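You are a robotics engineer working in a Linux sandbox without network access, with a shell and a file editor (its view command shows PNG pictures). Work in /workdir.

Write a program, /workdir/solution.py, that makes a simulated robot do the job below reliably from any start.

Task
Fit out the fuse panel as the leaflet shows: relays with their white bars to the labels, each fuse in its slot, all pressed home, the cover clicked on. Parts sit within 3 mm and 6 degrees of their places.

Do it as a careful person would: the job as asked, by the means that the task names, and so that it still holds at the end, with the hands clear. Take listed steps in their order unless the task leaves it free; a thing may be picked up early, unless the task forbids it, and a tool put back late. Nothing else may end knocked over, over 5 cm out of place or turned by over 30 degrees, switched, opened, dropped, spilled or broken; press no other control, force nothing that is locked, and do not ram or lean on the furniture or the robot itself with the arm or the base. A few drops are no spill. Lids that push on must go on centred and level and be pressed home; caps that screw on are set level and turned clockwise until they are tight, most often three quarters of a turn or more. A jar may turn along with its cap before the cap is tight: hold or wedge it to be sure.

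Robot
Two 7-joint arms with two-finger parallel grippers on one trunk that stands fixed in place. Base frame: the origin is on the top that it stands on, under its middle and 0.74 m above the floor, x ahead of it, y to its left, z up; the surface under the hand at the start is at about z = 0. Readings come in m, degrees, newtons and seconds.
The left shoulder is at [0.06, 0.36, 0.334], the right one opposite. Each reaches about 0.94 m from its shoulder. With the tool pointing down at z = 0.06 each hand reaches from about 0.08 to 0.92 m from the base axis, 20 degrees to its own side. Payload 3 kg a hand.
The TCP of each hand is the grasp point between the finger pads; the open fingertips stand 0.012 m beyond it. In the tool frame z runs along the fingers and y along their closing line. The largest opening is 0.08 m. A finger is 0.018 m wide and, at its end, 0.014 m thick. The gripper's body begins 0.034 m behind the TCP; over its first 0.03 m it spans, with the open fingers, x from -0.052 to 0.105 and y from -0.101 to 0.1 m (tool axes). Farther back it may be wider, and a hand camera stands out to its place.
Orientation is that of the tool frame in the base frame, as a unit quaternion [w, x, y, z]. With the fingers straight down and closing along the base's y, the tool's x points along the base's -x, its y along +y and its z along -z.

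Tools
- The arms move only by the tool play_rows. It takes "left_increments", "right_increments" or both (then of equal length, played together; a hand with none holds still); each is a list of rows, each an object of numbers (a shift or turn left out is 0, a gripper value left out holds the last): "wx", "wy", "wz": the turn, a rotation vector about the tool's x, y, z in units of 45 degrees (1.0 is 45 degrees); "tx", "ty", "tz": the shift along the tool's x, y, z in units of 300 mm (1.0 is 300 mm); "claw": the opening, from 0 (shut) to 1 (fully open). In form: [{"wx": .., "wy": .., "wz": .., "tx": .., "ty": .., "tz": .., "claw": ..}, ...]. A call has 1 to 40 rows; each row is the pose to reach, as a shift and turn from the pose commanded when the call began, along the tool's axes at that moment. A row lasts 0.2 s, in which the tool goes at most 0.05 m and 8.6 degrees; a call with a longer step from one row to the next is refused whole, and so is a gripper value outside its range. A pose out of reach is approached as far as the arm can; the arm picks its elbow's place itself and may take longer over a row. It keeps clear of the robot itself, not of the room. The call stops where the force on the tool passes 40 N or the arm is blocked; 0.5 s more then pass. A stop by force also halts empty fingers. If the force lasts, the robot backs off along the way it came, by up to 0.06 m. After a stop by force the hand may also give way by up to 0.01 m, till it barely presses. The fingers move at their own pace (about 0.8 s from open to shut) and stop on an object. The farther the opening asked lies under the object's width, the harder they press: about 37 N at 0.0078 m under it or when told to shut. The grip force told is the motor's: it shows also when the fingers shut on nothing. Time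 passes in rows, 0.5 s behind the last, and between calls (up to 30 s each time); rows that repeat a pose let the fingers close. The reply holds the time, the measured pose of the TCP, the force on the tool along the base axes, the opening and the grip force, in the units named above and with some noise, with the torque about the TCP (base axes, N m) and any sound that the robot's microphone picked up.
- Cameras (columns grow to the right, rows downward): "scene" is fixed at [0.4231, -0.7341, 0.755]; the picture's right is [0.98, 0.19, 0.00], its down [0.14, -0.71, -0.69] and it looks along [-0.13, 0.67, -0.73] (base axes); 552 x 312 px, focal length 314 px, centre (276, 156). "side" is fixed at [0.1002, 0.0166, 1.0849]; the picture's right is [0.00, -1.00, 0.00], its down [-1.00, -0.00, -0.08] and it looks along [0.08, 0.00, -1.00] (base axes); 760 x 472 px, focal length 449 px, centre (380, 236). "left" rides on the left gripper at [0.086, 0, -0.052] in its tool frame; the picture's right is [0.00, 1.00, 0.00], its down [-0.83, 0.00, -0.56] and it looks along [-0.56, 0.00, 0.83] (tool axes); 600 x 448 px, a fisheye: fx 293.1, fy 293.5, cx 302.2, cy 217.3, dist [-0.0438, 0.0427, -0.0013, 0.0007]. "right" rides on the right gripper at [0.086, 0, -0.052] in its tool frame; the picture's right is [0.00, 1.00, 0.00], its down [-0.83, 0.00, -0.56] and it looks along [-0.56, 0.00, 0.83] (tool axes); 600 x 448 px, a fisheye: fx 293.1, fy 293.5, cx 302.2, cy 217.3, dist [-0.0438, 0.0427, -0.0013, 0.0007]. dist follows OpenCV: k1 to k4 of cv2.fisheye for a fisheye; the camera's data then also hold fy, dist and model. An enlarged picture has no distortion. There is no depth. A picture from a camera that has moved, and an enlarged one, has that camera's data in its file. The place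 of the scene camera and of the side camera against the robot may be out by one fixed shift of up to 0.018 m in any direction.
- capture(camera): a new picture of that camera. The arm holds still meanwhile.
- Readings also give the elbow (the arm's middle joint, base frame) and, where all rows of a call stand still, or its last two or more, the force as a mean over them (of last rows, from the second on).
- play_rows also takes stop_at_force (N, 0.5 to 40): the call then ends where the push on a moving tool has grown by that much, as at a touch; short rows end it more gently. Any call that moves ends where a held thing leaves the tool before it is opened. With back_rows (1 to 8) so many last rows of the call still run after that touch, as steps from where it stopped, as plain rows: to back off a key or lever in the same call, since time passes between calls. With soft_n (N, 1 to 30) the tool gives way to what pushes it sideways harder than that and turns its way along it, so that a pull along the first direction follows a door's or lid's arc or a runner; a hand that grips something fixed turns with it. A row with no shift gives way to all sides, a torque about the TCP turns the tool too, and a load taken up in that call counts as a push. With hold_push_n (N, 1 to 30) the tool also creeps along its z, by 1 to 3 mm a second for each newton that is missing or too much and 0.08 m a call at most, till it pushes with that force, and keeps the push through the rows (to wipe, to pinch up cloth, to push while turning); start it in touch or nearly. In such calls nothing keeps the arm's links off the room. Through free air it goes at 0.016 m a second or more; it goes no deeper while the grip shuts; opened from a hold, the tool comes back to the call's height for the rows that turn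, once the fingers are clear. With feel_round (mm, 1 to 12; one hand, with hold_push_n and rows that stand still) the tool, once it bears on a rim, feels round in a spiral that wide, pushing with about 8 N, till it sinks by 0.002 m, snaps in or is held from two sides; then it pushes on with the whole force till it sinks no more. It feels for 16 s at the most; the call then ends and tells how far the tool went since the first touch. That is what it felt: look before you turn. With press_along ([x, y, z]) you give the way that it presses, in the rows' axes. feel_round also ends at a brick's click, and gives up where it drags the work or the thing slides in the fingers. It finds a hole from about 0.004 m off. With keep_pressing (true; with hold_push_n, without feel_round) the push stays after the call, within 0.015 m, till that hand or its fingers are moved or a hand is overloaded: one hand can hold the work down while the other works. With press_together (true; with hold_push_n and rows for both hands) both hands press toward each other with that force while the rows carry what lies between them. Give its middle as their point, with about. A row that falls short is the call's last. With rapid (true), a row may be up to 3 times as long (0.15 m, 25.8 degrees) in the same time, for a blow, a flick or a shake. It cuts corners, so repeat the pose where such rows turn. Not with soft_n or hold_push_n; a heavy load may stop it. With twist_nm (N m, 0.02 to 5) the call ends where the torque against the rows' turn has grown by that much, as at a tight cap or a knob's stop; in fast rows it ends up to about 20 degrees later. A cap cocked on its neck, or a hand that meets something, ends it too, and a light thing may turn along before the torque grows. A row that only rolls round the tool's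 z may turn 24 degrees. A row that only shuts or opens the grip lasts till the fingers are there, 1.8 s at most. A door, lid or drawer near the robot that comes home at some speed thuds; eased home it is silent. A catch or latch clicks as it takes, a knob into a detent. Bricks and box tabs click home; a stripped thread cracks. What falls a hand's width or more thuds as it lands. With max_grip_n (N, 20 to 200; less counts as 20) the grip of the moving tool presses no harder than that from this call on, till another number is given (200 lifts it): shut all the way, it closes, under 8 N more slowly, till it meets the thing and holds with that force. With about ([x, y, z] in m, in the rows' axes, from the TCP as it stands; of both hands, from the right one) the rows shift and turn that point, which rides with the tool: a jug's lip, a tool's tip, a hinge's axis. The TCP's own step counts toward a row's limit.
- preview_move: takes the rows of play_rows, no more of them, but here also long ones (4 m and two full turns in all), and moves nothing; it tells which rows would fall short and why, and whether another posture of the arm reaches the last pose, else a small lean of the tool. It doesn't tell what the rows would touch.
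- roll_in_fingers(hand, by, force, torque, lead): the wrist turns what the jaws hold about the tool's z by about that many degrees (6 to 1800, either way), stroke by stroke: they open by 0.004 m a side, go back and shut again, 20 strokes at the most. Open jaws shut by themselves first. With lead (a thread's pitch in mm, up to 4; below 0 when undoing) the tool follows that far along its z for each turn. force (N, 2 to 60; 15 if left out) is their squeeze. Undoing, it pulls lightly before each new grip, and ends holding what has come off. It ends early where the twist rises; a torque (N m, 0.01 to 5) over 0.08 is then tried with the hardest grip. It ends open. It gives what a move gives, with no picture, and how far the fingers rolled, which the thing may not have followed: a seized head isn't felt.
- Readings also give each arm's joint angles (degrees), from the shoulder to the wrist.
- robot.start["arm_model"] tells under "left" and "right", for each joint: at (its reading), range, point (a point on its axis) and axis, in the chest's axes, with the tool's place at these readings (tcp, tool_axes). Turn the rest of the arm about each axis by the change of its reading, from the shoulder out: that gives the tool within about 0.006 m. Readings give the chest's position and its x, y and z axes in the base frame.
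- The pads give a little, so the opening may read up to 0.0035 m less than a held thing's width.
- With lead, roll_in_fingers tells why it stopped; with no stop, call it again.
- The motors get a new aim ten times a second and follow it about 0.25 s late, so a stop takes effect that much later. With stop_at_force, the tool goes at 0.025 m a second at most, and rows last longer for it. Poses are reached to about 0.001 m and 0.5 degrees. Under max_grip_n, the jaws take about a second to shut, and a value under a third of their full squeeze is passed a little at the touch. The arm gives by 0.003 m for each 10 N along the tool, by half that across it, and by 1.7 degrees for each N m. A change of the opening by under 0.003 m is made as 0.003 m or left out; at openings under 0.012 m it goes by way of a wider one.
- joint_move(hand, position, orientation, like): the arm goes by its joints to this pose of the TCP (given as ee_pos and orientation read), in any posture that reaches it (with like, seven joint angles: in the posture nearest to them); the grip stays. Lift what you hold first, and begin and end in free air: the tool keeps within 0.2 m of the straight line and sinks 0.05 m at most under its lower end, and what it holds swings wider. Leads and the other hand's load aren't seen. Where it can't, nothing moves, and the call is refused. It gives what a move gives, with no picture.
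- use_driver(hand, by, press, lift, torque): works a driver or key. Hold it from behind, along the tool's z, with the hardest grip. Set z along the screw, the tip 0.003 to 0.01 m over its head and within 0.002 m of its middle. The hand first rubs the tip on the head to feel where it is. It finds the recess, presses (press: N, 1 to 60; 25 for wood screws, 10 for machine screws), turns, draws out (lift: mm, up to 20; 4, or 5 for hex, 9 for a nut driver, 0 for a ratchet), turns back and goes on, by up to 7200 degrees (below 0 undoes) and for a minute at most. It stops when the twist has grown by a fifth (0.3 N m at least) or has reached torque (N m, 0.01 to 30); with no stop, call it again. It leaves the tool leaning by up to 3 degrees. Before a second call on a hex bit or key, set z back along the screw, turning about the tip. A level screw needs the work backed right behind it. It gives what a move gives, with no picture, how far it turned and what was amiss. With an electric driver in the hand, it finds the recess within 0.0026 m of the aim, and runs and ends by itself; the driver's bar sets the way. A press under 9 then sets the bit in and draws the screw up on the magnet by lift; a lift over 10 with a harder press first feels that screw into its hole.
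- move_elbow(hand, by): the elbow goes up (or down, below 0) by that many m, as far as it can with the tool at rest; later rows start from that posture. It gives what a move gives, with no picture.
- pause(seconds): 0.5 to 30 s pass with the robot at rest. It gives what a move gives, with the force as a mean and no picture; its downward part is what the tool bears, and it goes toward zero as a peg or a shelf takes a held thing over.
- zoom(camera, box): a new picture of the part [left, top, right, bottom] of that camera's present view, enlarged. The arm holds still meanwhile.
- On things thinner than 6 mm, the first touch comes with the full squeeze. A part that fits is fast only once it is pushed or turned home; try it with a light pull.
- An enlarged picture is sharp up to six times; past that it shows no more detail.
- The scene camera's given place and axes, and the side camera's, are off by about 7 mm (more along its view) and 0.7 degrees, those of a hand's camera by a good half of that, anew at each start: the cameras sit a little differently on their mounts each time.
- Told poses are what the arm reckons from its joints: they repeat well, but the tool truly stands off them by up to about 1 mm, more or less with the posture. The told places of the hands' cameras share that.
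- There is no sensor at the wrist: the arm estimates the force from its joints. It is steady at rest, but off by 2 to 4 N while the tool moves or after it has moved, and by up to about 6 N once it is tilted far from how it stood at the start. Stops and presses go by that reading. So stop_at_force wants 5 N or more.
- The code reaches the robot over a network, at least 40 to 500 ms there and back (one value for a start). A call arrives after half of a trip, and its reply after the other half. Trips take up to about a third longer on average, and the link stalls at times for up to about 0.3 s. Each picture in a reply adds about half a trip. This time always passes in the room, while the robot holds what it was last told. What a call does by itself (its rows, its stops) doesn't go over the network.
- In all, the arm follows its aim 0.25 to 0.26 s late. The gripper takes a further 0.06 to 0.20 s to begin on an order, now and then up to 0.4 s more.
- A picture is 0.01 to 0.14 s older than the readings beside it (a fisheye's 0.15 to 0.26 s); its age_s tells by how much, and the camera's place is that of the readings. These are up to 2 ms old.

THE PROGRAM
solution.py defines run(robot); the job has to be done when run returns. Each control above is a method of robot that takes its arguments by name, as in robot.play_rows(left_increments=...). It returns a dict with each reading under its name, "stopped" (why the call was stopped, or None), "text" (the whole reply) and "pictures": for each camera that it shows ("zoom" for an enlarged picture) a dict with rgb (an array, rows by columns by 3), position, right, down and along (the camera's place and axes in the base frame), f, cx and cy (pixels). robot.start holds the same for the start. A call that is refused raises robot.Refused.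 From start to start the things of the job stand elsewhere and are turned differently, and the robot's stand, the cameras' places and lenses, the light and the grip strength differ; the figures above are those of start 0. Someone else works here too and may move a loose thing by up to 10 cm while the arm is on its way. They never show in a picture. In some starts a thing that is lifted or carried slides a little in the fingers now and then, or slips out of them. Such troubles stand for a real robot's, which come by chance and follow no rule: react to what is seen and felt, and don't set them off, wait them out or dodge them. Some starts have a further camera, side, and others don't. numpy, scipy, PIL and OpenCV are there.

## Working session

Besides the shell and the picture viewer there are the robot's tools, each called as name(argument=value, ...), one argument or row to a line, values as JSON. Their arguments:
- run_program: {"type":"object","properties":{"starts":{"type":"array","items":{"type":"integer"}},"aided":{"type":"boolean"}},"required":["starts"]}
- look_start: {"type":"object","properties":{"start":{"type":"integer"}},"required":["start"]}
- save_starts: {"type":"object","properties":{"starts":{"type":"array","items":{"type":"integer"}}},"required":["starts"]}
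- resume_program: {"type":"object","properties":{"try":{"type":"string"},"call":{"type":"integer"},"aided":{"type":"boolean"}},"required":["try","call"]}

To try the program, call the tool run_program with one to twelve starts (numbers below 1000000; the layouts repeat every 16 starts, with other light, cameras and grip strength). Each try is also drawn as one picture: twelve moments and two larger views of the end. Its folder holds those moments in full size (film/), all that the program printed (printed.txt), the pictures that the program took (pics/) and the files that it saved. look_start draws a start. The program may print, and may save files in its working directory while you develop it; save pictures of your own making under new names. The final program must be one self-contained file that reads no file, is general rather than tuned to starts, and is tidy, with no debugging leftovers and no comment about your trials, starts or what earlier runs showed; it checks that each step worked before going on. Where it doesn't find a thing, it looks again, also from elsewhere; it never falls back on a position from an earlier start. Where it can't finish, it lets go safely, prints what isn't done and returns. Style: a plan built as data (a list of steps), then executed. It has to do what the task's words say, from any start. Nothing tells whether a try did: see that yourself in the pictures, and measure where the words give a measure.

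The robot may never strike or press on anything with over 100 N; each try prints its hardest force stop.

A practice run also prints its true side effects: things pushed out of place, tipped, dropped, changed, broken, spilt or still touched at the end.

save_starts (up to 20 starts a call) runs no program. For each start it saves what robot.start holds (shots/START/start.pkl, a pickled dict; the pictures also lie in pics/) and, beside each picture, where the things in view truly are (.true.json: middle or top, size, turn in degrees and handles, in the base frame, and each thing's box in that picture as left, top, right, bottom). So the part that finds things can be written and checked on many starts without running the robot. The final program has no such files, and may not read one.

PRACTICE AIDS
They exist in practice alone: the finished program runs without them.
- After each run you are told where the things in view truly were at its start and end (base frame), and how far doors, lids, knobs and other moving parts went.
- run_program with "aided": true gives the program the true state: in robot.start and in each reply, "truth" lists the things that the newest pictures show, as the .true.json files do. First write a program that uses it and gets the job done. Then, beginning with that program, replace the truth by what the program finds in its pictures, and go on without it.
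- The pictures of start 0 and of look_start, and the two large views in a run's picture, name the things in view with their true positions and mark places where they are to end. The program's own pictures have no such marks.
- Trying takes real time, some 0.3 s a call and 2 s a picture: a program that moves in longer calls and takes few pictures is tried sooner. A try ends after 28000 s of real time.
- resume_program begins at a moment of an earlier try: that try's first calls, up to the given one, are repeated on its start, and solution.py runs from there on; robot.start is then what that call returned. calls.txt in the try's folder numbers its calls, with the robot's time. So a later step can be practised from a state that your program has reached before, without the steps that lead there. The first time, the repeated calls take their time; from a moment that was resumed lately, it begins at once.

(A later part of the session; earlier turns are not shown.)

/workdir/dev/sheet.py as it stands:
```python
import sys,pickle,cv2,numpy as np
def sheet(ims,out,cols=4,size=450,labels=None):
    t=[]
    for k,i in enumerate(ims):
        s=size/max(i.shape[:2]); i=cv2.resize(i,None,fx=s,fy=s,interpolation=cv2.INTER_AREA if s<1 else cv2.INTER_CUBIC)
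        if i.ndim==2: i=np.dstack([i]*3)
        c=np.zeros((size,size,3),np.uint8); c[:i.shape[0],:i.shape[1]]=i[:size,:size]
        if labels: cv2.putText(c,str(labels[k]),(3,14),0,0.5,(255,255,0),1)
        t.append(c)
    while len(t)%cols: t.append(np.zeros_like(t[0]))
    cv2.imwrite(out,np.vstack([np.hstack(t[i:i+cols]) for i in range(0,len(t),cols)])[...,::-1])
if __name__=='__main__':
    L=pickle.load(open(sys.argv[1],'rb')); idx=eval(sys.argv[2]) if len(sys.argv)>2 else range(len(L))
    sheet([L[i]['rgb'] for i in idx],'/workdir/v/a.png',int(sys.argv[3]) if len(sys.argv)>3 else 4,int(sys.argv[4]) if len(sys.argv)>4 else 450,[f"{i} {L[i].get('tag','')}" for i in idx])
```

```bash
cd /workdir && cat src/45_grasp.py src/35_things.py
```

```text
# ---------------------------------------------------------------- ways to take a part

Grasp = namedtuple("Grasp", "cost tool opening width")
PASSING_OFFSET = 10.25 * MM
FLOOR_GAP = 1.5 * MM
LAYING_TILTS = range(-45, 46, 3)


def clearance(tools, opening, boxes, floor):
    """How far the hand keeps from the boxes at each of the tool's poses; the fingers may come near the floor."""
    places = tools[:, :3, 3]
    higher = [b for b in near(boxes, places, 0.09) if corners(b)[:, 2].max() > floor + FLOOR_GAP]
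    fingers = distance_to(higher, apply(tools, finger_points(opening))).min(1)
    tips = np.reshape([corners(b) for b in higher], (-1, 3))
    tips = tips[norm(tips - places.mean(0)) < 0.09 + norm(np.ptp(places, axis=0))]
    poking = distance_to(hand_boxes(opening)[1:], apply(inv(tools), tips)).min(1, initial=np.inf)
    middles = apply(tools, PALM_BALLS[:, :3])
    palm = (np.minimum(distance_to(near(boxes, places, 0.25), middles), middles[..., 2]) - PALM_BALLS[:, 3]).min(1)
    return np.min([fingers, poking, palm - 2 * MM, foot_gap(middles, PALM_BALLS[:, 3])], 0)


def tip_drop(tilt):
    """How far the fingers reach below the TCP."""
    return FINGERTIP * np.cos(np.radians(tilt)) + PAD_HALF * np.sin(np.radians(abs(tilt)))


def laying_tilts(kind, held):
    """Tilts of the tool as (how upright the held part is then, tilt), the flattest first."""
    return sorted((round(kind.uprightness(tool_down((0, 0, 0), 0, tilt) @ held)), tilt) for tilt in LAYING_TILTS)


def grasps(part, boxes, to_pass):
    """Grasps across a resting part, never from head to legs, that keep clear of the boxes; the best first.

    To be passed on, a part is taken across its width near the legs, with the camera on their side.
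    """
    T, kind = part.pose, part.kind
    if to_pass and kind.uprightness(T) > 10:
        return []
    points = apply(T, kind.corners)
    floor, top = points[:, 2].min(), apply(T, corners(kind.body))[:, 2].max()
    heights = {max(floor + FLOOR_GAP, top - depth * MM) for depth in ((17,) if to_pass else (17, 9, 5.5))}
    tilts = (0, 12, -12, 25, -25, 38, -38) if not to_pass else (-20,) if part.pinched else (0, -10)
    found = []
    for (closing, along), side in itertools.product(itertools.permutations({0, 1, 2} - {np.abs(T[2, :3]).argmax()}),
                                                    (1, -1)):
        if closing == 2 or to_pass and (along != 2 or side > 0):
            continue
        offsets = [PASSING_OFFSET] if to_pass else np.array([0, -6, 6, -11, 11] if along == 2 else [0, -3, 3]) * MM
        yaw = heading(side * T[:3, along])
        awkward = {tilt: abs(tilt) / 40 + laying_tilts(kind, inv(tool_down((0, 0, 0), yaw, tilt)) @ T)[0][0] / 12
                   for tilt in tilts}
        ways = list(itertools.product(tilts, offsets, heights))
        effort = np.array([awkward[tilt] + (not to_pass) * abs(offset) / 0.02 + (height - min(heights)) / 0.03
                           + (top - height < 6 * MM) * 0.5 for tilt, offset, height in ways])
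        for skew in (0,) if to_pass else (0, 15, -15, 30, -30):
            frame = shift(*T[:2, 3]) @ turn("z", yaw + skew)
            across = apply(inv(frame), points)[:, 1]
            width, middle = np.ptp(across), (across.max() + across.min()) / 2
            tools = np.array([frame @ tool_down((offset, middle, height + tip_drop(tilt)), 0, tilt)
                              for tilt, offset, height in ways])
            for gaps in np.array([(5, 5), (3, 3), (1.5, 5), (5, 1.5), (1.5, 1.5)]) * MM:
                moved = tools @ shift(y=(gaps[0] - gaps[1]) / 2)
                room = clearance(moved, width + gaps.sum(), boxes, floor)
                costs = (effort + (skew / 15) ** 2 + 3 * np.exp(-np.maximum(room, 0) / (1.5 * MM))
                         + 2 * np.exp(-gaps / MM).sum())
                found += [Grasp(costs[k], moved[k], width + gaps.sum(), width) for k in np.flatnonzero(room > 0.8 * MM)]
    return sorted(found, key=lambda grasp: grasp.cost)


def pulls(part, boxes):
    """Level shifts of several lengths along which a resting part can be drawn furthest from the boxes."""
    points = apply(part.pose, part.kind.shape.points[::3])
    walls = [b for b in near(boxes, points, 0.2) if corners(b)[:, 2].max() > points[:, 2].min() + 2 * MM]
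    found = []
    for length in (0.025, 0.05, 0.09, 0.14):
        free = []
        for yaw in range(0, 360, 15):
            pull = turn("z", yaw)[:3, 0] * length
            steps = np.linspace(0, 1, int(length / (3 * MM)))[:, None, None]
            gaps = distance_to(walls, points + steps * pull).min(1)
            if gaps.min() > min(gaps[0], 4 * MM) - MM:
                free.append((gaps[-1], pull))
        found += [pull for _, pull in sorted(free, key=lambda pair: -pair[0])[:6:2]]
    return found


def touches(part, boxes):
    """Ways to press on a resting part's top from all sides, clear of the boxes, as (cost, tool, opening).

    The fingers are shut; where that leaves the hand no room, one finger of the open hand reaches in.
    """
    heights = apply(part.pose, corners(part.kind.body))[:, 2]
    steps = np.array(list(itertools.product((0, -1, 1), repeat=4))) * [5 * MM, 5 * MM, 10, 5]

    def best_near(way, opening, reach):
        """Vary where the fingertip's lowest edge touches (x, y) and the tool's yaw and tilt, in ever finer steps."""
        for scale in (1, 0.5, 0.25):
            ways = way + scale * steps
            tools = np.tile(shift(*part.pose[:2, 3], heights.max()), (len(ways), 1, 1))
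            angles = np.insert(ways[:, 2:], 1, 180, axis=1)
            tools[:, :3, :3] = Rotation.from_euler("ZXY", angles, degrees=True).as_matrix()
            tools[:, :3, 3] = apply(tools, [[0, reach, -FINGERTIP]])[:, 0] + np.pad(ways[:, :2], ((0, 0), (0, 1)))
            tools[:, :3, 3] += tools[:, :3, 0] * PAD_HALF * np.sign(ways[:, 3:])
            rooms, off = clearance(tools, opening, boxes, heights.min()), norm(ways[:, :2])
            costs = np.abs(tools[:, 2, 0]) * 1.5 + off / 0.015 + (opening > 0) + 3 * np.exp(-rooms / (2 * MM))
            k = np.where(off < 8 * MM, costs, np.inf).argmin()
            way = ways[k]
            if abs(rooms[k]) > 10 * MM * scale:
                break
        return [(costs[k], tools[k], opening)] if rooms[k] > MM else []

    for way in itertools.product([0], [0], range(0, 360, 30), range(-30, 46, 15)):
        yield from (best_near(way, 0, 0)
                    or best_near(way, FULL_OPENING, -47 * MM) + best_near(way, FULL_OPENING, 47 * MM))


def head_grasp(held, roll=0, depth=13 * MM):
    """The taker's tool in the frame of a part that the giver holds at `held`; unrolled, the cameras are opposite."""
    return tool_down((0, 0, depth), 90 * round(heading(held[2, :2]) / 90) + roll)


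# ---------------------------------------------------------------- the things of the job

PANEL_TOP = 33 * MM
FUSE_SLOTS = [shift(-22 * MM, (80.5 - 23 * k) * MM) for k in range(8)]
RELAY_SLOTS = [shift(31 * MM, (60 - 60 * k) * MM) for k in range(3)]


def flat(x, y, T=np.eye(4)):
    return box(x, y, (0, 0), T)


LABELS = ([(flat((-19.1, -15.9), (-14.1, 14.1), slot @ shift(z=0.5 * MM)), 1) for slot in RELAY_SLOTS]
          + [(flat((-54, -38), (-92, 92), shift(z=0.6 * MM)), 1)])
PANEL = Shape([], (
    [(flat((x - 4.85, x + 4.55), (-1.2, 1.2), slot), -1) for slot in FUSE_SLOTS for x in (-8.1, 8.1)]
    + [(flat((x - 4, x + 3.7), (y - 1.2, y + 1.2), slot), -1) for slot in RELAY_SLOTS
       for x, y in ((-8.4, 0), (0, 8.4), (0, -8.4))]
    + [(flat((6.7, 9.05), (-3.85, 3.85), slot), -1) for slot in RELAY_SLOTS] + LABELS), 4 * MM)


def rod(a, b, radius, z):
    """A box round a level rod from a to b (mm)."""
    way = np.subtract(b, a)
    return box((0, norm(way)), (-radius, radius), z, shift(*np.multiply(a, MM)) @ turn("z", heading(way)))


CABLE = [(58, -55), (100, -57), (120, -72), (139, -100), (148, -150)]
PANEL_BOXES = ([box((-56, 56), (-98, 98), (-8, 0)), box((-60, 60), (-102, 102), (-33, -8)),
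                box((-11, 11), (-126, 126), (-33, -28)), box((-7, 7), (-122, 122), (-33, -23)),
                box((132, 170), (-183, -148), (-33, -5)), box((170, 186), (-176, -156), (-33, -25))]
               + [rod(a, b, 10, (-33, -11)) for a, b in zip(CABLE, CABLE[1:])])
HOLDER_TOP = 18 * MM
HOLDER = Shape([(box((-93, 93), (-88, 88), (-18, 0)), 0.8 * MM)],
               [(flat((x - 12.5, x + 12.5), (y - 1.5, y + 1.5)), -1) for x in (-66, -4) for y in (-63, -21, 21, 63)]
               + [(flat((49.5, 74.5), (y - 10, y + 10)), -1) for y in (-60, 0, 60)], 4 * MM)
COVER_TOP, COVER_TRAVEL = 43 * MM, 8 * MM
COVER_SEAT = shift(z=COVER_TOP - COVER_TRAVEL)
HANDLE = box((-32, 32), (-9, 9), (0, 15.5))
COVER = Shape([(box((-101.8, 101.8), (-59.8, 59.8), (-2.95, -2.75)), 0), (HANDLE, 1.5 * MM)], step=3 * MM)
COVER_BOXES = [box((-102, 102), (-60, 60), (-43, 0)), HANDLE]
TRAY_BOXES = [box((-66, 66), (-66, 66), (0, 38))]
LEAFLET_WIDTH, LEAFLET_LEAN = 415, 27
UNSEEN_ROOM = [box((0, 900), (-900, 900), (0, 130)), box((570, 900), (-900, 900), (0, 280)),
               box((690, 1200), (-1500, 1500), (0, 1200))]
ROOM_ROUND_PANEL = [box((415, 900), (-1500, 1500), (0, 1200)), box((220, 900), (-1500, -560), (0, 290)),
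                    box((220, 900), (580, 1500), (0, 290))]


class Kind:
    """A fuse or a relay. Its frame is that of its slot, moved to the middle of its body.

    It fits its slot in any of its `turns`, is easily mistaken for its `rolls`, and may lie in any of its `rests`.
    """

    def __init__(self, name, body, radius, legs, marks, gap, turns, rolls, rests):
        self.name, self.half = name, np.array(body) * MM / 2
        self.seat = shift(z=self.half[2] + gap * MM)
        self.turns = [turn("z", degrees) for degrees in turns]
        self.rolls = [turn("z", degrees) for degrees in rolls]
        self.rests = [turn("x", about_x) @ turn("z", about_z) for about_x, about_z in rests]
        self.body, self.radius, self.marks = box(*np.outer(body, [-0.5, 0.5])), radius * MM, marks
        self.legs = [box(*leg) for leg in legs]
        self.shape = Shape([(self.body, self.radius)] + [(leg, 0) for leg in self.legs], marks, 1.5 * MM)
        self.leg_room = box(*np.c_[np.min(legs, 0)[:, 0], np.max(legs, 0)[:, 1]])
        self.corners = np.vstack([corners(b) for b in self.shape.boxes])
        self.tips = np.array([0, 0, self.corners[:, 2].min()])
        self.travel = -apply(self.seat, self.tips)[2]

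    def resting(self, place, level, R):
        """The pose, turned by R, in which it touches the level at that place."""
        return shift(*place[:2], level - apply(R, self.corners)[:, 2].min()) @ R

    def uprightness(self, T):
        """By how many degrees it is from lying on a side that it can be passed on from."""
        up = np.abs(T[2, :3])
        return np.degrees(np.arccos(min(1, up[1] if self is FUSE else up[:2].max())))


FUSE = Kind("fuse", (29, 9, 21), 0.85, [((x - 3.95, x + 3.95), (-0.4, 0.4), (-23, -10.5)) for x in (-8.15, 8.15)],
            marks=[], gap=0.3, turns=(0, 180), rolls=(0,), rests=[(-90, 0), (-90, 90), (180, 0)])
RELAY = Kind("relay", (27.8, 27.8, 25.2), 0.6,
             [((x - 3.15, x + 3.15), (y - 0.4, y + 0.4), (-24, -12.6)) for x, y in ((-8.4, 0), (0, 8.4), (0, -8.4))]
             + [((7.6, 8.4), (-3.15, 3.15), (-24, -12.6))],
             marks=[(flat((-12.3, -8.3), (-11.9, 11.9), shift(z=12.7 * MM)), 1)], gap=1.1, turns=(0,),
             rolls=(0, 90, 180, 270), rests=[(-90, 0), (-90, 90), (-90, 180), (-90, 270), (180, 0), (0, 0)])

RELAY_COLOURS = ("grey", "grey", "brown")
FUSE_COLOURS = ("blue", "green", "yellow", "red", "orange", "yellow", "blue", "green")
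# Each row is filled from its far end, so that no part is carried over its fitted neighbours.
FITTINGS = ([(RELAY, colour, slot) for colour, slot in zip(RELAY_COLOURS, RELAY_SLOTS)][::-1]
            + [(FUSE, colour, slot) for colour, slot in zip(FUSE_COLOURS, FUSE_SLOTS)][::-1])
WANTED = Counter((kind, colour) for kind, colour, _ in FITTINGS)
FULL_PANEL = Shape([(placed(slot @ kind.seat, [kind.body])[0], kind.radius) for kind, _, slot in FITTINGS],
                   LABELS + [(placed(slot @ kind.seat, [mark])[0], sign)
                             for kind, _, slot in FITTINGS for mark, sign in kind.marks], 3 * MM)


def find_panel(view, shape, T, doubt, blockers):
    """The share of edges found and the panel's pose as this picture has it, within `doubt` (m) of T."""
    poses = [T @ turn("z", yaw) for yaw in np.linspace(-1, 1, 5) * doubt / (6 * MM)]
    return match_aloft(view, shape, poses, doubt, blockers)


HUES = {"red": (-20, 9), "orange": (13, 31), "yellow": (36, 66), "green": (105, 160), "blue": (200, 250)}


def colour_name(kind, rgb, is_side):
    """The name of a face's colour, or None. A side mirrors the table and so looks warmer."""
    if kind is RELAY:
        warmth = np.log((rgb[0] + 6) / (rgb[2] + 6)) - 0.3 * is_side
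        return "brown" if warmth > 0.35 else "grey" if warmth < 0.13 and rgb[0] < 230 else None
    hue, saturation, _ = colorsys.rgb_to_hsv(*rgb)
    hue = (hue * 360 + 60) % 360 - 60
    return next((name for name, (low, high) in HUES.items() if low < hue < high and saturation > 0.45), None)


def colour_of(view, kind, T, blockers):
    """A part's colour by its upper face, or by a side where glare hides it; None if no face tells."""
    blurred, to_eye = cv2.blur(view.rgb, (5, 5)), view.eye - T[:3, 3]
    for axis, sign in sorted(itertools.product(range(3), (1, -1)), key=lambda face: -face[1] * T[2, face[0]]):
        points = apply(T, np.roll(np.insert(grid(0.8, 0.4)[:, :2], 0, sign, 1), axis, 1) * kind.half)
        points = points[~hidden([*blockers, *placed(T, kind.legs)], view.eye, points)]
        if len(points) >= 8 and sign * T[:3, axis] @ to_eye > 0.25 * norm(to_eye):
            name = colour_name(kind, np.median(sample(blurred, view.pixels(points)), 0), sign * T[2, axis] < 0.6)
            if name is not None:
                return name
    return None


class Part:
    """A fuse or a relay, and where it was last seen. A `pinched` fuse goes to its slot held by its flat faces."""

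    def __init__(self, kind, pose, colour):
        self.kind, self.pose, self.colour = kind, pose, colour
        self.setbacks, self.drags, self.pinched, self.home = Counter(), 0, False, False

    def __str__(self):
        return f"the {self.colour} {self.kind.name}"

    def boxes(self):
        return placed(self.pose, [self.kind.body, self.kind.leg_room])
```

```bash
cd /workdir && ls runs/030_start207 | sed -n 90,135p; grep -n "drag\|trouble\|restage" runs/030_start207/log.txt | cut -c1-260 | head -24; cat dev/trouble.py; cat dev/dbg.py
```

```text
d087_hover.jpg
d088_identify.jpg
d089_hover.jpg
d090_in_hand.jpg
d091_taker.jpg
d092_in_hand.jpg
d093_panel.jpg
d094_in_slot.jpg
d095_hover.jpg
d096_identify.jpg
d097_hover.jpg
d098_identify.jpg
d099_identify.jpg
d100_hover.jpg
d101_identify.jpg
d102_identify.jpg
d103_hover.jpg
d104_identify.jpg
d105_hover.jpg
d106_identify.jpg
d107_identify.jpg
d108_hover.jpg
d109_identify.jpg
d110_identify.jpg
d111_hover.jpg
d112_identify.jpg
d113_identify.jpg
d114_hover.jpg
d115_identify.jpg
d116_identify.jpg
d117_hover.jpg
d118_identify.jpg
d119_identify.jpg
d120_hover.jpg
d121_identify.jpg
d122_identify.jpg
d123_hover.jpg
d124_identify.jpg
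d125_identify.jpg
d126_hover.jpg
d127_identify.jpg
d128_identify.jpg
d129_hover.jpg
d130_identify.jpg
d131_identify.jpg
d132_hover.jpg
22: 152.7 c60 restage (the DRA red fuse, left, 2.395, [-0.04 0.14 0.00], 7.391, 0)
24: 249.9 c69 drag ([2.00 -0.50 6.10], -4.186e-06)
25: 258.1 c70 drag ([2.20 -2.00 8.40], [-0.04 0.13 -0.00])
27: 260.5 c72 restage (the DRA green fuse, left, 0.4275, [17.68 17.68 0.00], None, 0)
29: 303.0 c78 drag ([-0.40 1.30 5.70], -0.0003008)
30: 305.7 c79 drag ([-1.90 0.00 6.40], [16.93 16.74 -0.10])
33: 308.0 c81 restage (the brown relay, left, 1.341, 1.145)
86: 680.5 c241 trouble fit the green fuse: the green fuse sits badly in the right hand
96: 745.2 c272 trouble fit the green fuse: the green fuse is not in the left hand
98: 755.3 c278 restage (the green fuse, left, 0.3293, 0.08366)
115: 897.4 c335 restage (the blue fuse, left, 0.2337, 0.02695)
152:1164.5 c460 trouble fit the orange fuse: the orange fuse is not in the left hand
181:1345.7 c544 restage (the yellow fuse, left, 0.9603, 0.8808)
198:1461.9 c597 restage (the blue fuse, left, 0.3501, 0.2565)
202:1494.9 c612 restage (the DRA green fuse, right, 5.987, [-0.06 0.06 0.00], None, 0)
204:1539.9 c621 drag ([1.00 -0.70 -0.50], -0.002181)
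205:1545.7 c622 drag ([1.40 0.00 -1.40], [-0.06 0.06 -0.00])
207:1548.2 c624 trouble fit the green fuse: the green fuse isn't seen where it was left
209:1560.9 c630 restage (the DRA green fuse, left, 5.592, [-0.08 0.04 0.00], None, 0)
211:1608.0 c636 drag ([1.80 0.00 1.10], -0.002418)
212:1613.8 c637 drag ([1.50 0.10 2.00], [-0.08 0.05 -0.00])
214:1616.2 c639 trouble fit the green fuse: the green fuse isn't seen where it was left
216:1622.5 c642 restage (the DRA green fuse, left, 2.167, [-0.06 0.06 0.00], None, 0.08)
218:1645.7 c645 trouble fit the green fuse: the green fuse isn't where it was
"""python3 trouble.py BATCH PATTERN [back] [cols] [size]: sheet of the debug pictures just before matching troubles"""
import sys,glob,re,cv2
from sheet import sheet
b,pat=sys.argv[1:3]; back=int(sys.argv[3]) if len(sys.argv)>3 else 1
ims=[];lab=[]
for d in sorted(glob.glob('/workdir/runs/%s_start*'%b),key=lambda r:int(r.split('start')[-1])):
    last=[]
    for l in open(d+'/log.txt'):
        m=re.search(r'#(\d+) (\w+) (.*)',l)
        if m: last.append(m)
        if ' trouble ' in l and re.search(pat,l):
            print(d.split('start')[-1],l.strip()[:120])
            for m in last[-back:]:
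                print('      ',m.group(0)[:150])
                ims.append(cv2.imread('%s/d%03d_%s.jpg'%(d,int(m.group(1)),m.group(2)))[...,::-1]); lab.append('%s #%s %s'%(d.split('start')[-1],m.group(1),m.group(2)))
sheet(ims[:30],'/workdir/v/a.png',int(sys.argv[4]) if len(sys.argv)>4 else 5,int(sys.argv[5]) if len(sys.argv)>5 else 380,lab)
import pickle as _pickle, time as _time, traceback as _tb, re as _re
_LOG=[]; _JOB=[None]; _T0=_time.time(); _OUT=open('log.txt','w'); _CALLS=[]; _SNAP=[]; _LIMIT=7000
class _Late(BaseException): pass
def _fmt(x):
    if isinstance(x,np.ndarray):
        if x.shape==(6,): return '['+' '.join('%.2f'%v for v in x*np.repeat([1000,57.3],3))+']'
        if x.ndim==1: return '['+' '.join('%.2f'%v for v in (x*1000 if np.abs(x).max()<0.03 else x))+']'
    if isinstance(x,(tuple,list)): return '('+', '.join(_fmt(v) for v in x)+')'
    if isinstance(x,(float,np.floating)): return '%.4g'%x
    return str(x)
def DEBUG(tag,view,info,thing=None,pose=None,blockers=()):
    if tag=='step': _JOB[0]=thing
    J=_JOB[0]; t=J.rig.read.get('t',0) if J else 0
    _OUT.write('%6.1f c%d %s%s %s\n'%(t,len(_CALLS),'#%d '%len(_LOG) if view is not None else '',tag,_fmt(info))); _OUT.flush()
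    if tag in('trouble','step'):
        sc=J.scene; P=lambda ps:[(p.kind.name,p.colour,p.pose,dict(p.setbacks),p.home) for p in ps]
        _SNAP.append(dict(info=info,call=len(_CALLS),read={k:v for k,v in J.rig.read.items() if k!='pictures'},aim=dict(J.rig.aim),fix=dict(J.rig.camera_fix),panel=sc.panel,holder=sc.holder,cover=sc.cover,
            lost_at=sc.lost_at,unreached=dict((h,list(v)) for h,v in J.rig.unreached.items()),surroundings=sc.surroundings,clutter=sc.clutter,loose=P(sc.loose),seated=P(sc.seated),hold=J.hold and (J.hold.hand,J.hold.part and P([J.hold.part])[0],J.hold.pose,J.hold.way)))
    if view is not None:
        shape=getattr(thing,'shape',thing); im=view.rgb.copy()
        if shape is not None:
            for p in shape.outline(view,pose,blockers)[1]: cv2.circle(im,(int(round(p[0]*16)),int(round(p[1]*16))),20,(0,255,0),-1,cv2.LINE_AA,4)
        cv2.imwrite('d%03d_%s.jpg'%(len(_LOG),tag),im[...,::-1],[cv2.IMWRITE_JPEG_QUALITY,80])
        data={k:v for k,v in view.data.items() if k!='rgb'}
        _LOG.append(dict(tag=tag,data=data,png=cv2.imencode('.jpg',view.rgb,[cv2.IMWRITE_JPEG_QUALITY,97,cv2.IMWRITE_JPEG_SAMPLING_FACTOR,cv2.IMWRITE_JPEG_SAMPLING_FACTOR_444])[1],camera=view.camera,tool=view.tool,hand=view.hand,hand_boxes=view.hand_boxes,kind=getattr(thing,'name',None),pose=pose,blockers=list(blockers),info=_fmt(info)))
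_call=Rig.call
def _logged(self,name,**a):
    if _time.time()-_T0>_LIMIT: raise _Late
    try: r=_call(self,name,**a)
    except Trouble as e: DEBUG('refused',None,str(e)[:300]); raise
    _CALLS.append((name,{k:v for k,v in a.items() if not k.endswith('increments')},r['text']))
    for line in r['text'].split('\n'):
        if line.startswith('heard') or 'short' in line or line.startswith('stopped') and 'as was asked' not in line: DEBUG('  '+name,None,line[:220])
    if name=='joint_move':
        d=np.abs(np.array(r[a['hand']+'_joint angles'])-a['like']).max()
        if d>12: DEBUG('  posture',None,(a['hand'],np.round(a['like']).tolist(),r[a['hand']+'_joint angles']))
    return r
Rig.call=_logged
_ov=Scene.overviews
def _overviews(self):
    vs=_ov(self)
    for v in vs: DEBUG('overview',v,v.hand)
    return vs
Scene.overviews=_overviews
_run=run
def run(robot):
    try: _run(robot)
    except _Late: print('LATE')
    except Exception: _tb.print_exc(file=__import__('sys').stdout)
    finally:
        _pickle.dump(_LOG,open('log.pkl','wb')); _pickle.dump((_CALLS,_SNAP),open('calls.pkl','wb')); print('real',round(_time.time()-_T0))
```

```bash
cd /workdir && sed -n 196,240p runs/030_start207/log.txt | cut -c1-250; cd dev && cat sheet.py && python3 -c "
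import cv2,glob
from sheet import sheet
fs=[glob.glob('/workdir/runs/030_start207/d%03d_*'%k)[0] for k in (3,95,97,98,99,100,102,103,104,105,107,108)]
sheet([cv2.imread(f)[...,::-1] for f in fs],'/workdir/v/a.png',4,450,[f.split('/')[-1] for f in fs])
"
```

```text
1461.9 c597 #94 in_slot (0.9604, [0.63 0.07 -0.06 -0.17 -0.40 0.13])
1461.9 c597 step fit the green fuse
1461.9 c597 restage (the blue fuse, left, 0.3501, 0.2565)
1469.1 c600 #95 hover (0.9568, [0.94 -0.02 0.13 0.30 -0.08 0.07])
1476.7 c603 picked (left, 0.0281)
1494.9 c612 #96 identify (((0.94, f)), (0.348, 0.08, 0.023), 147, 147, blue)
1494.9 c612 restage (the DRA green fuse, right, 5.987, [-0.06 0.06 0.00], None, 0)
1532.2 c618 #97 hover (0.8884, [0.08 1.21 0.14 -2.13 -0.41 -1.04])
1539.9 c621 drag ([1.00 -0.70 -0.50], -0.002181)
1545.7 c622 drag ([1.40 0.00 -1.40], [-0.06 0.06 -0.00])
1548.2 c624 #98 identify (((0.02, f), (0.01, f)), (0.508, 0.132, 0.004), 169, 169, None)
1548.2 c624 trouble fit the green fuse: the green fuse isn't seen where it was left
1560.9 c630 #99 identify (((0.48, f), (0.37, f), (0.45, f), (0.76, f), (0.5, f), (0.76, f)), (0.568, 0.065, 0.014), 175, 175, green)
1560.9 c630 restage (the DRA green fuse, left, 5.592, [-0.08 0.04 0.00], None, 0)
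1600.4 c633 #100 hover (0.8698, [-0.23 -0.89 -0.56 0.76 0.08 -0.24])
1608.0 c636 drag ([1.80 0.00 1.10], -0.002418)
1613.8 c637 drag ([1.50 0.10 2.00], [-0.08 0.05 -0.00])
1616.2 c639 #101 identify (((0.02, f), (0.03, f)), (0.502, 0.114, 0.015), 166, 166, None)
1616.2 c639 trouble fit the green fuse: the green fuse isn't seen where it was left
1622.5 c642 #102 identify (((0.74, f), (0.4, f), (0.74, f)), (0.573, 0.064, 0.005), 96, 150, green)
1622.5 c642 restage (the DRA green fuse, left, 2.167, [-0.06 0.06 0.00], None, 0.08)
1645.7 c645 #103 hover (0.4944, [1.12 -0.01 -0.80 -0.07 0.36 -0.02])
1645.7 c645 trouble fit the green fuse: the green fuse isn't where it was
1645.7 c647 #104 identify (((0.51, f), (0.31, f), (0.54, f), (0.75, f), (0.75, f), (0.75, f)), (0.569, 0.064, 0.014), 167, 167, green)
1645.7 c647 restage (the DRA green fuse, left, 5.416, [-0.08 0.04 0.00], None, 0)
1681.9 c650 #105 hover (0.861, [0.64 -0.26 0.13 -0.57 0.21 -0.79])
1689.5 c653 drag ([1.00 -0.40 1.80], -0.001974)
1695.4 c654 drag ([1.90 -0.50 1.40], [-0.08 0.05 -0.00])
1697.7 c656 #106 identify (((0.02, f), (0.03, f)), (0.501, 0.114, 0.015), 167, 167, None)
1697.7 c656 trouble fit the green fuse: the green fuse isn't seen where it was left
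1702.4 c659 #107 identify (((0.55, f), (0.38, f), (0.55, f), (0.78, f), (0.78, f), (0.78, f)), (0.569, 0.064, 0.013), 157, 157, green)
1702.4 c659 restage (the DRA green fuse, left, 5.101, [-0.08 0.04 0.00], None, 0)
1739.2 c662 #108 hover (0.7892, [-0.23 -0.48 0.07 -0.29 -0.75 -0.35])
1747.0 c665 drag ([1.00 -0.50 0.90], -0.00213)
1752.9 c666 drag ([2.50 -0.60 0.80], [-0.08 0.05 -0.00])
1755.2 c668 #109 identify (((0.02, f), (0.03, f)), (0.502, 0.104, 0.015), 166, 166, None)
1755.2 c668 trouble fit the green fuse: the green fuse isn't seen where it was left
1759.6 c671 #110 identify (((0.6, f), (0.4, f), (0.6, f), (0.79, f), (0.79, f), (0.25, f)), (0.569, 0.064, 0.013), 157, 157, green)
1759.6 c671 restage (the DRA green fuse, left, 5.022, [-0.08 0.04 0.00], None, 0)
1796.7 c674 #111 hover (0.7535, [0.26 0.09 0.03 0.32 0.78 -0.34])
1804.3 c677 drag ([1.90 -0.60 2.70], -0.002335)
1810.1 c678 drag ([1.90 -1.10 1.30], [-0.08 0.05 -0.00])
1812.4 c680 #112 identify (((0.03, f), (0.03, f)), (0.502, 0.107, 0.015), 160, 160, None)
1812.4 c680 trouble fit the green fuse: the green fuse isn't seen where it was left
1817.0 c683 #113 identify (((0.6, f), (0.37, f), (0.6, f), (0.78, f), (0.77, f), (0.78, f)), (0.569, 0.064, 0.013), 157, 157, green)
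import sys,pickle,cv2,numpy as np
def sheet(ims,out,cols=4,size=450,labels=None):
    t=[]
    for k,i in enumerate(ims):
        s=size/max(i.shape[:2]); i=cv2.resize(i,None,fx=s,fy=s,interpolation=cv2.INTER_AREA if s<1 else cv2.INTER_CUBIC)
        if i.ndim==2: i=np.dstack([i]*3)
        c=np.zeros((size,size,3),np.uint8); c[:i.shape[0],:i.shape[1]]=i[:size,:size]
        if labels: cv2.putText(c,str(labels[k]),(3,14),0,0.5,(255,255,0),1)
        t.append(c)
    while len(t)%cols: t.append(np.zeros_like(t[0]))
    cv2.imwrite(out,np.vstack([np.hstack(t[i:i+cols]) for i in range(0,len(t),cols)])[...,::-1])
if __name__=='__main__':
    L=pickle.load(open(sys.argv[1],'rb')); idx=eval(sys.argv[2]) if len(sys.argv)>2 else range(len(L))
    sheet([L[i]['rgb'] for i in idx],'/workdir/v/a.png',int(sys.argv[3]) if len(sys.argv)>3 else 4,int(sys.argv[4]) if len(sys.argv)>4 else 450,[f"{i} {L[i].get('tag','')}" for i in idx])
```

View /workdir/v/a.png

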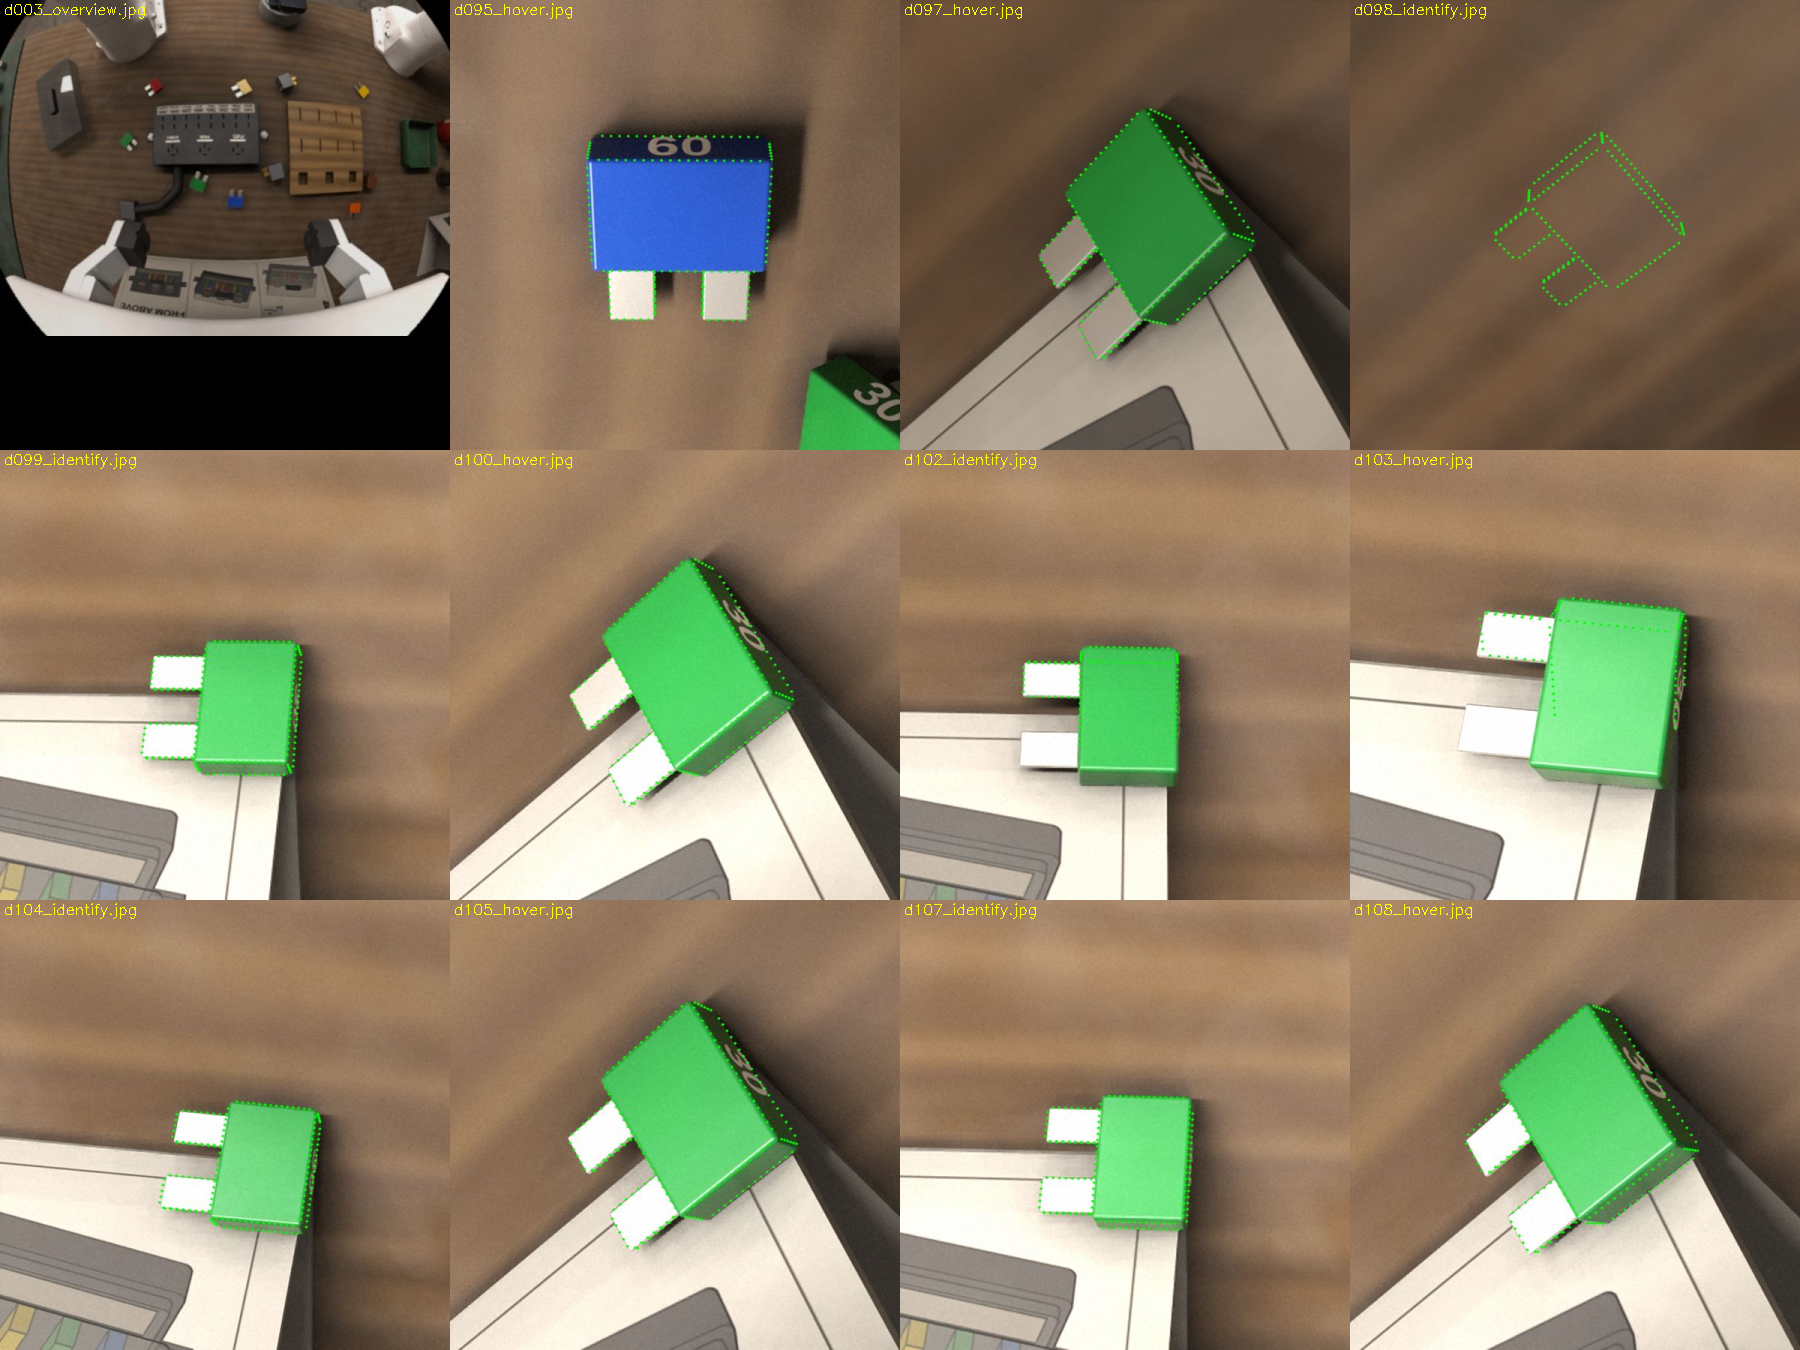

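```bash
cd /workdir/dev && python3 trouble.py 030 "relay isn't where" 2 6 320 | cut -c1-170 | head -45
```

```text
206 308.9 c102 trouble fit the brown relay: the brown relay isn't where it was
       #20 identify (((0.67, r), (0.84, r)), (0.263, 0.2, 0.014), 268, 268, brown)
       #21 hover (0.7924, [0.15 -0.01 -0.92 -0.15 0.36 0.06])
206 341.3 c112 trouble fit the brown relay: the brown relay isn't where it was
       #22 identify (((0.57, r), (0.77, r), (0.78, r)), (0.264, 0.198, 0.014), 146, 146, brown)
       #23 hover (0.8451, [0.27 -1.73 -0.08 1.46 -0.22 -0.01])
208 245.1 c108 trouble fit the grey relay: the grey relay isn't where it was
       #23 in_slot (0.9398, [0.65 -0.08 1.06 -0.10 -0.01 0.04])
       #24 hover (0.7372, [-0.37 0.29 1.49 -0.61 0.50 0.09])
208 294.0 c124 trouble fit the grey relay: the grey relay isn't where it was
       #26 identify (((0.89, r)), (0.202, -0.145, 0.014), 144, 144, grey)
       #27 hover (0.7593, [-0.97 0.19 0.34 0.94 0.16 0.17])
208 331.2 c139 trouble fit the grey relay: the grey relay isn't where it was
       #29 identify (((0.9, r)), (0.202, -0.145, 0.014), 144, 144, grey)
       #30 hover (0.7309, [-0.87 0.15 0.59 -0.32 0.15 0.08])
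208 361.7 c152 trouble fit the grey relay: the grey relay isn't where it was
       #32 identify (((0.88, r)), (0.202, -0.145, 0.014), 143, 143, grey)
       #33 hover (0.74, [-1.09 0.22 0.64 0.92 0.25 0.26])
208 403.5 c168 trouble fit the grey relay: the grey relay isn't where it was
       #35 identify (((0.88, r)), (0.202, -0.145, 0.014), 144, 144, grey)
       #36 hover (0.7611, [-0.72 0.18 0.49 0.87 0.11 0.17])
215 249.9 c90 trouble fit the brown relay: the brown relay isn't where it was
       #20 identify (((0.92, f)), (0.348, 0.081, 0.022), 163, 163, blue)
       #21 hover (0.8365, [1.06 0.19 -1.43 -0.05 0.71 -0.51])
215 548.7 c160 trouble fit the brown relay: the brown relay isn't where it was
       #47 identify (((0.85, r)), (0.567, 0.135, 0.014), 265, 265, grey)
       #48 hover (0.689, [0.96 0.02 -1.02 0.24 0.21 -0.11])
215 712.0 c199 trouble fit the brown relay: the brown relay isn't where it was
       #60 identify (((0.74, r), (0.64, r), (0.73, r)), (0.492, 0.044, 0.014), 282, 282, grey)
       #61 hover (0.6805, [0.09 -0.02 -1.28 0.12 -0.99 0.20])
215 886.5 c242 trouble fit the brown relay: the brown relay isn't where it was
       #74 identify (((0.74, r), (0.64, r), (0.75, r)), (0.493, 0.044, 0.014), 264, 264, grey)
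       #75 hover (0.735, [0.34 0.26 -0.59 -0.29 -0.68 -0.20])
215 1018.4 c279 trouble fit the brown relay: the brown relay isn't where it was
       #88 identify (((0.85, r)), (0.567, 0.134, 0.014), 264, 264, grey)
       #89 hover (0.6718, [0.11 -0.01 -1.25 -0.06 -0.58 -0.19])
215 1158.5 c316 trouble fit the brown relay: the brown relay isn't where it was
       #100 identify (((0.78, r), (0.63, r), (0.78, r)), (0.492, 0.044, 0.014), 283, 283, grey)
       #101 hover (0.6744, [0.58 0.05 -1.67 0.22 0.08 0.08])
```

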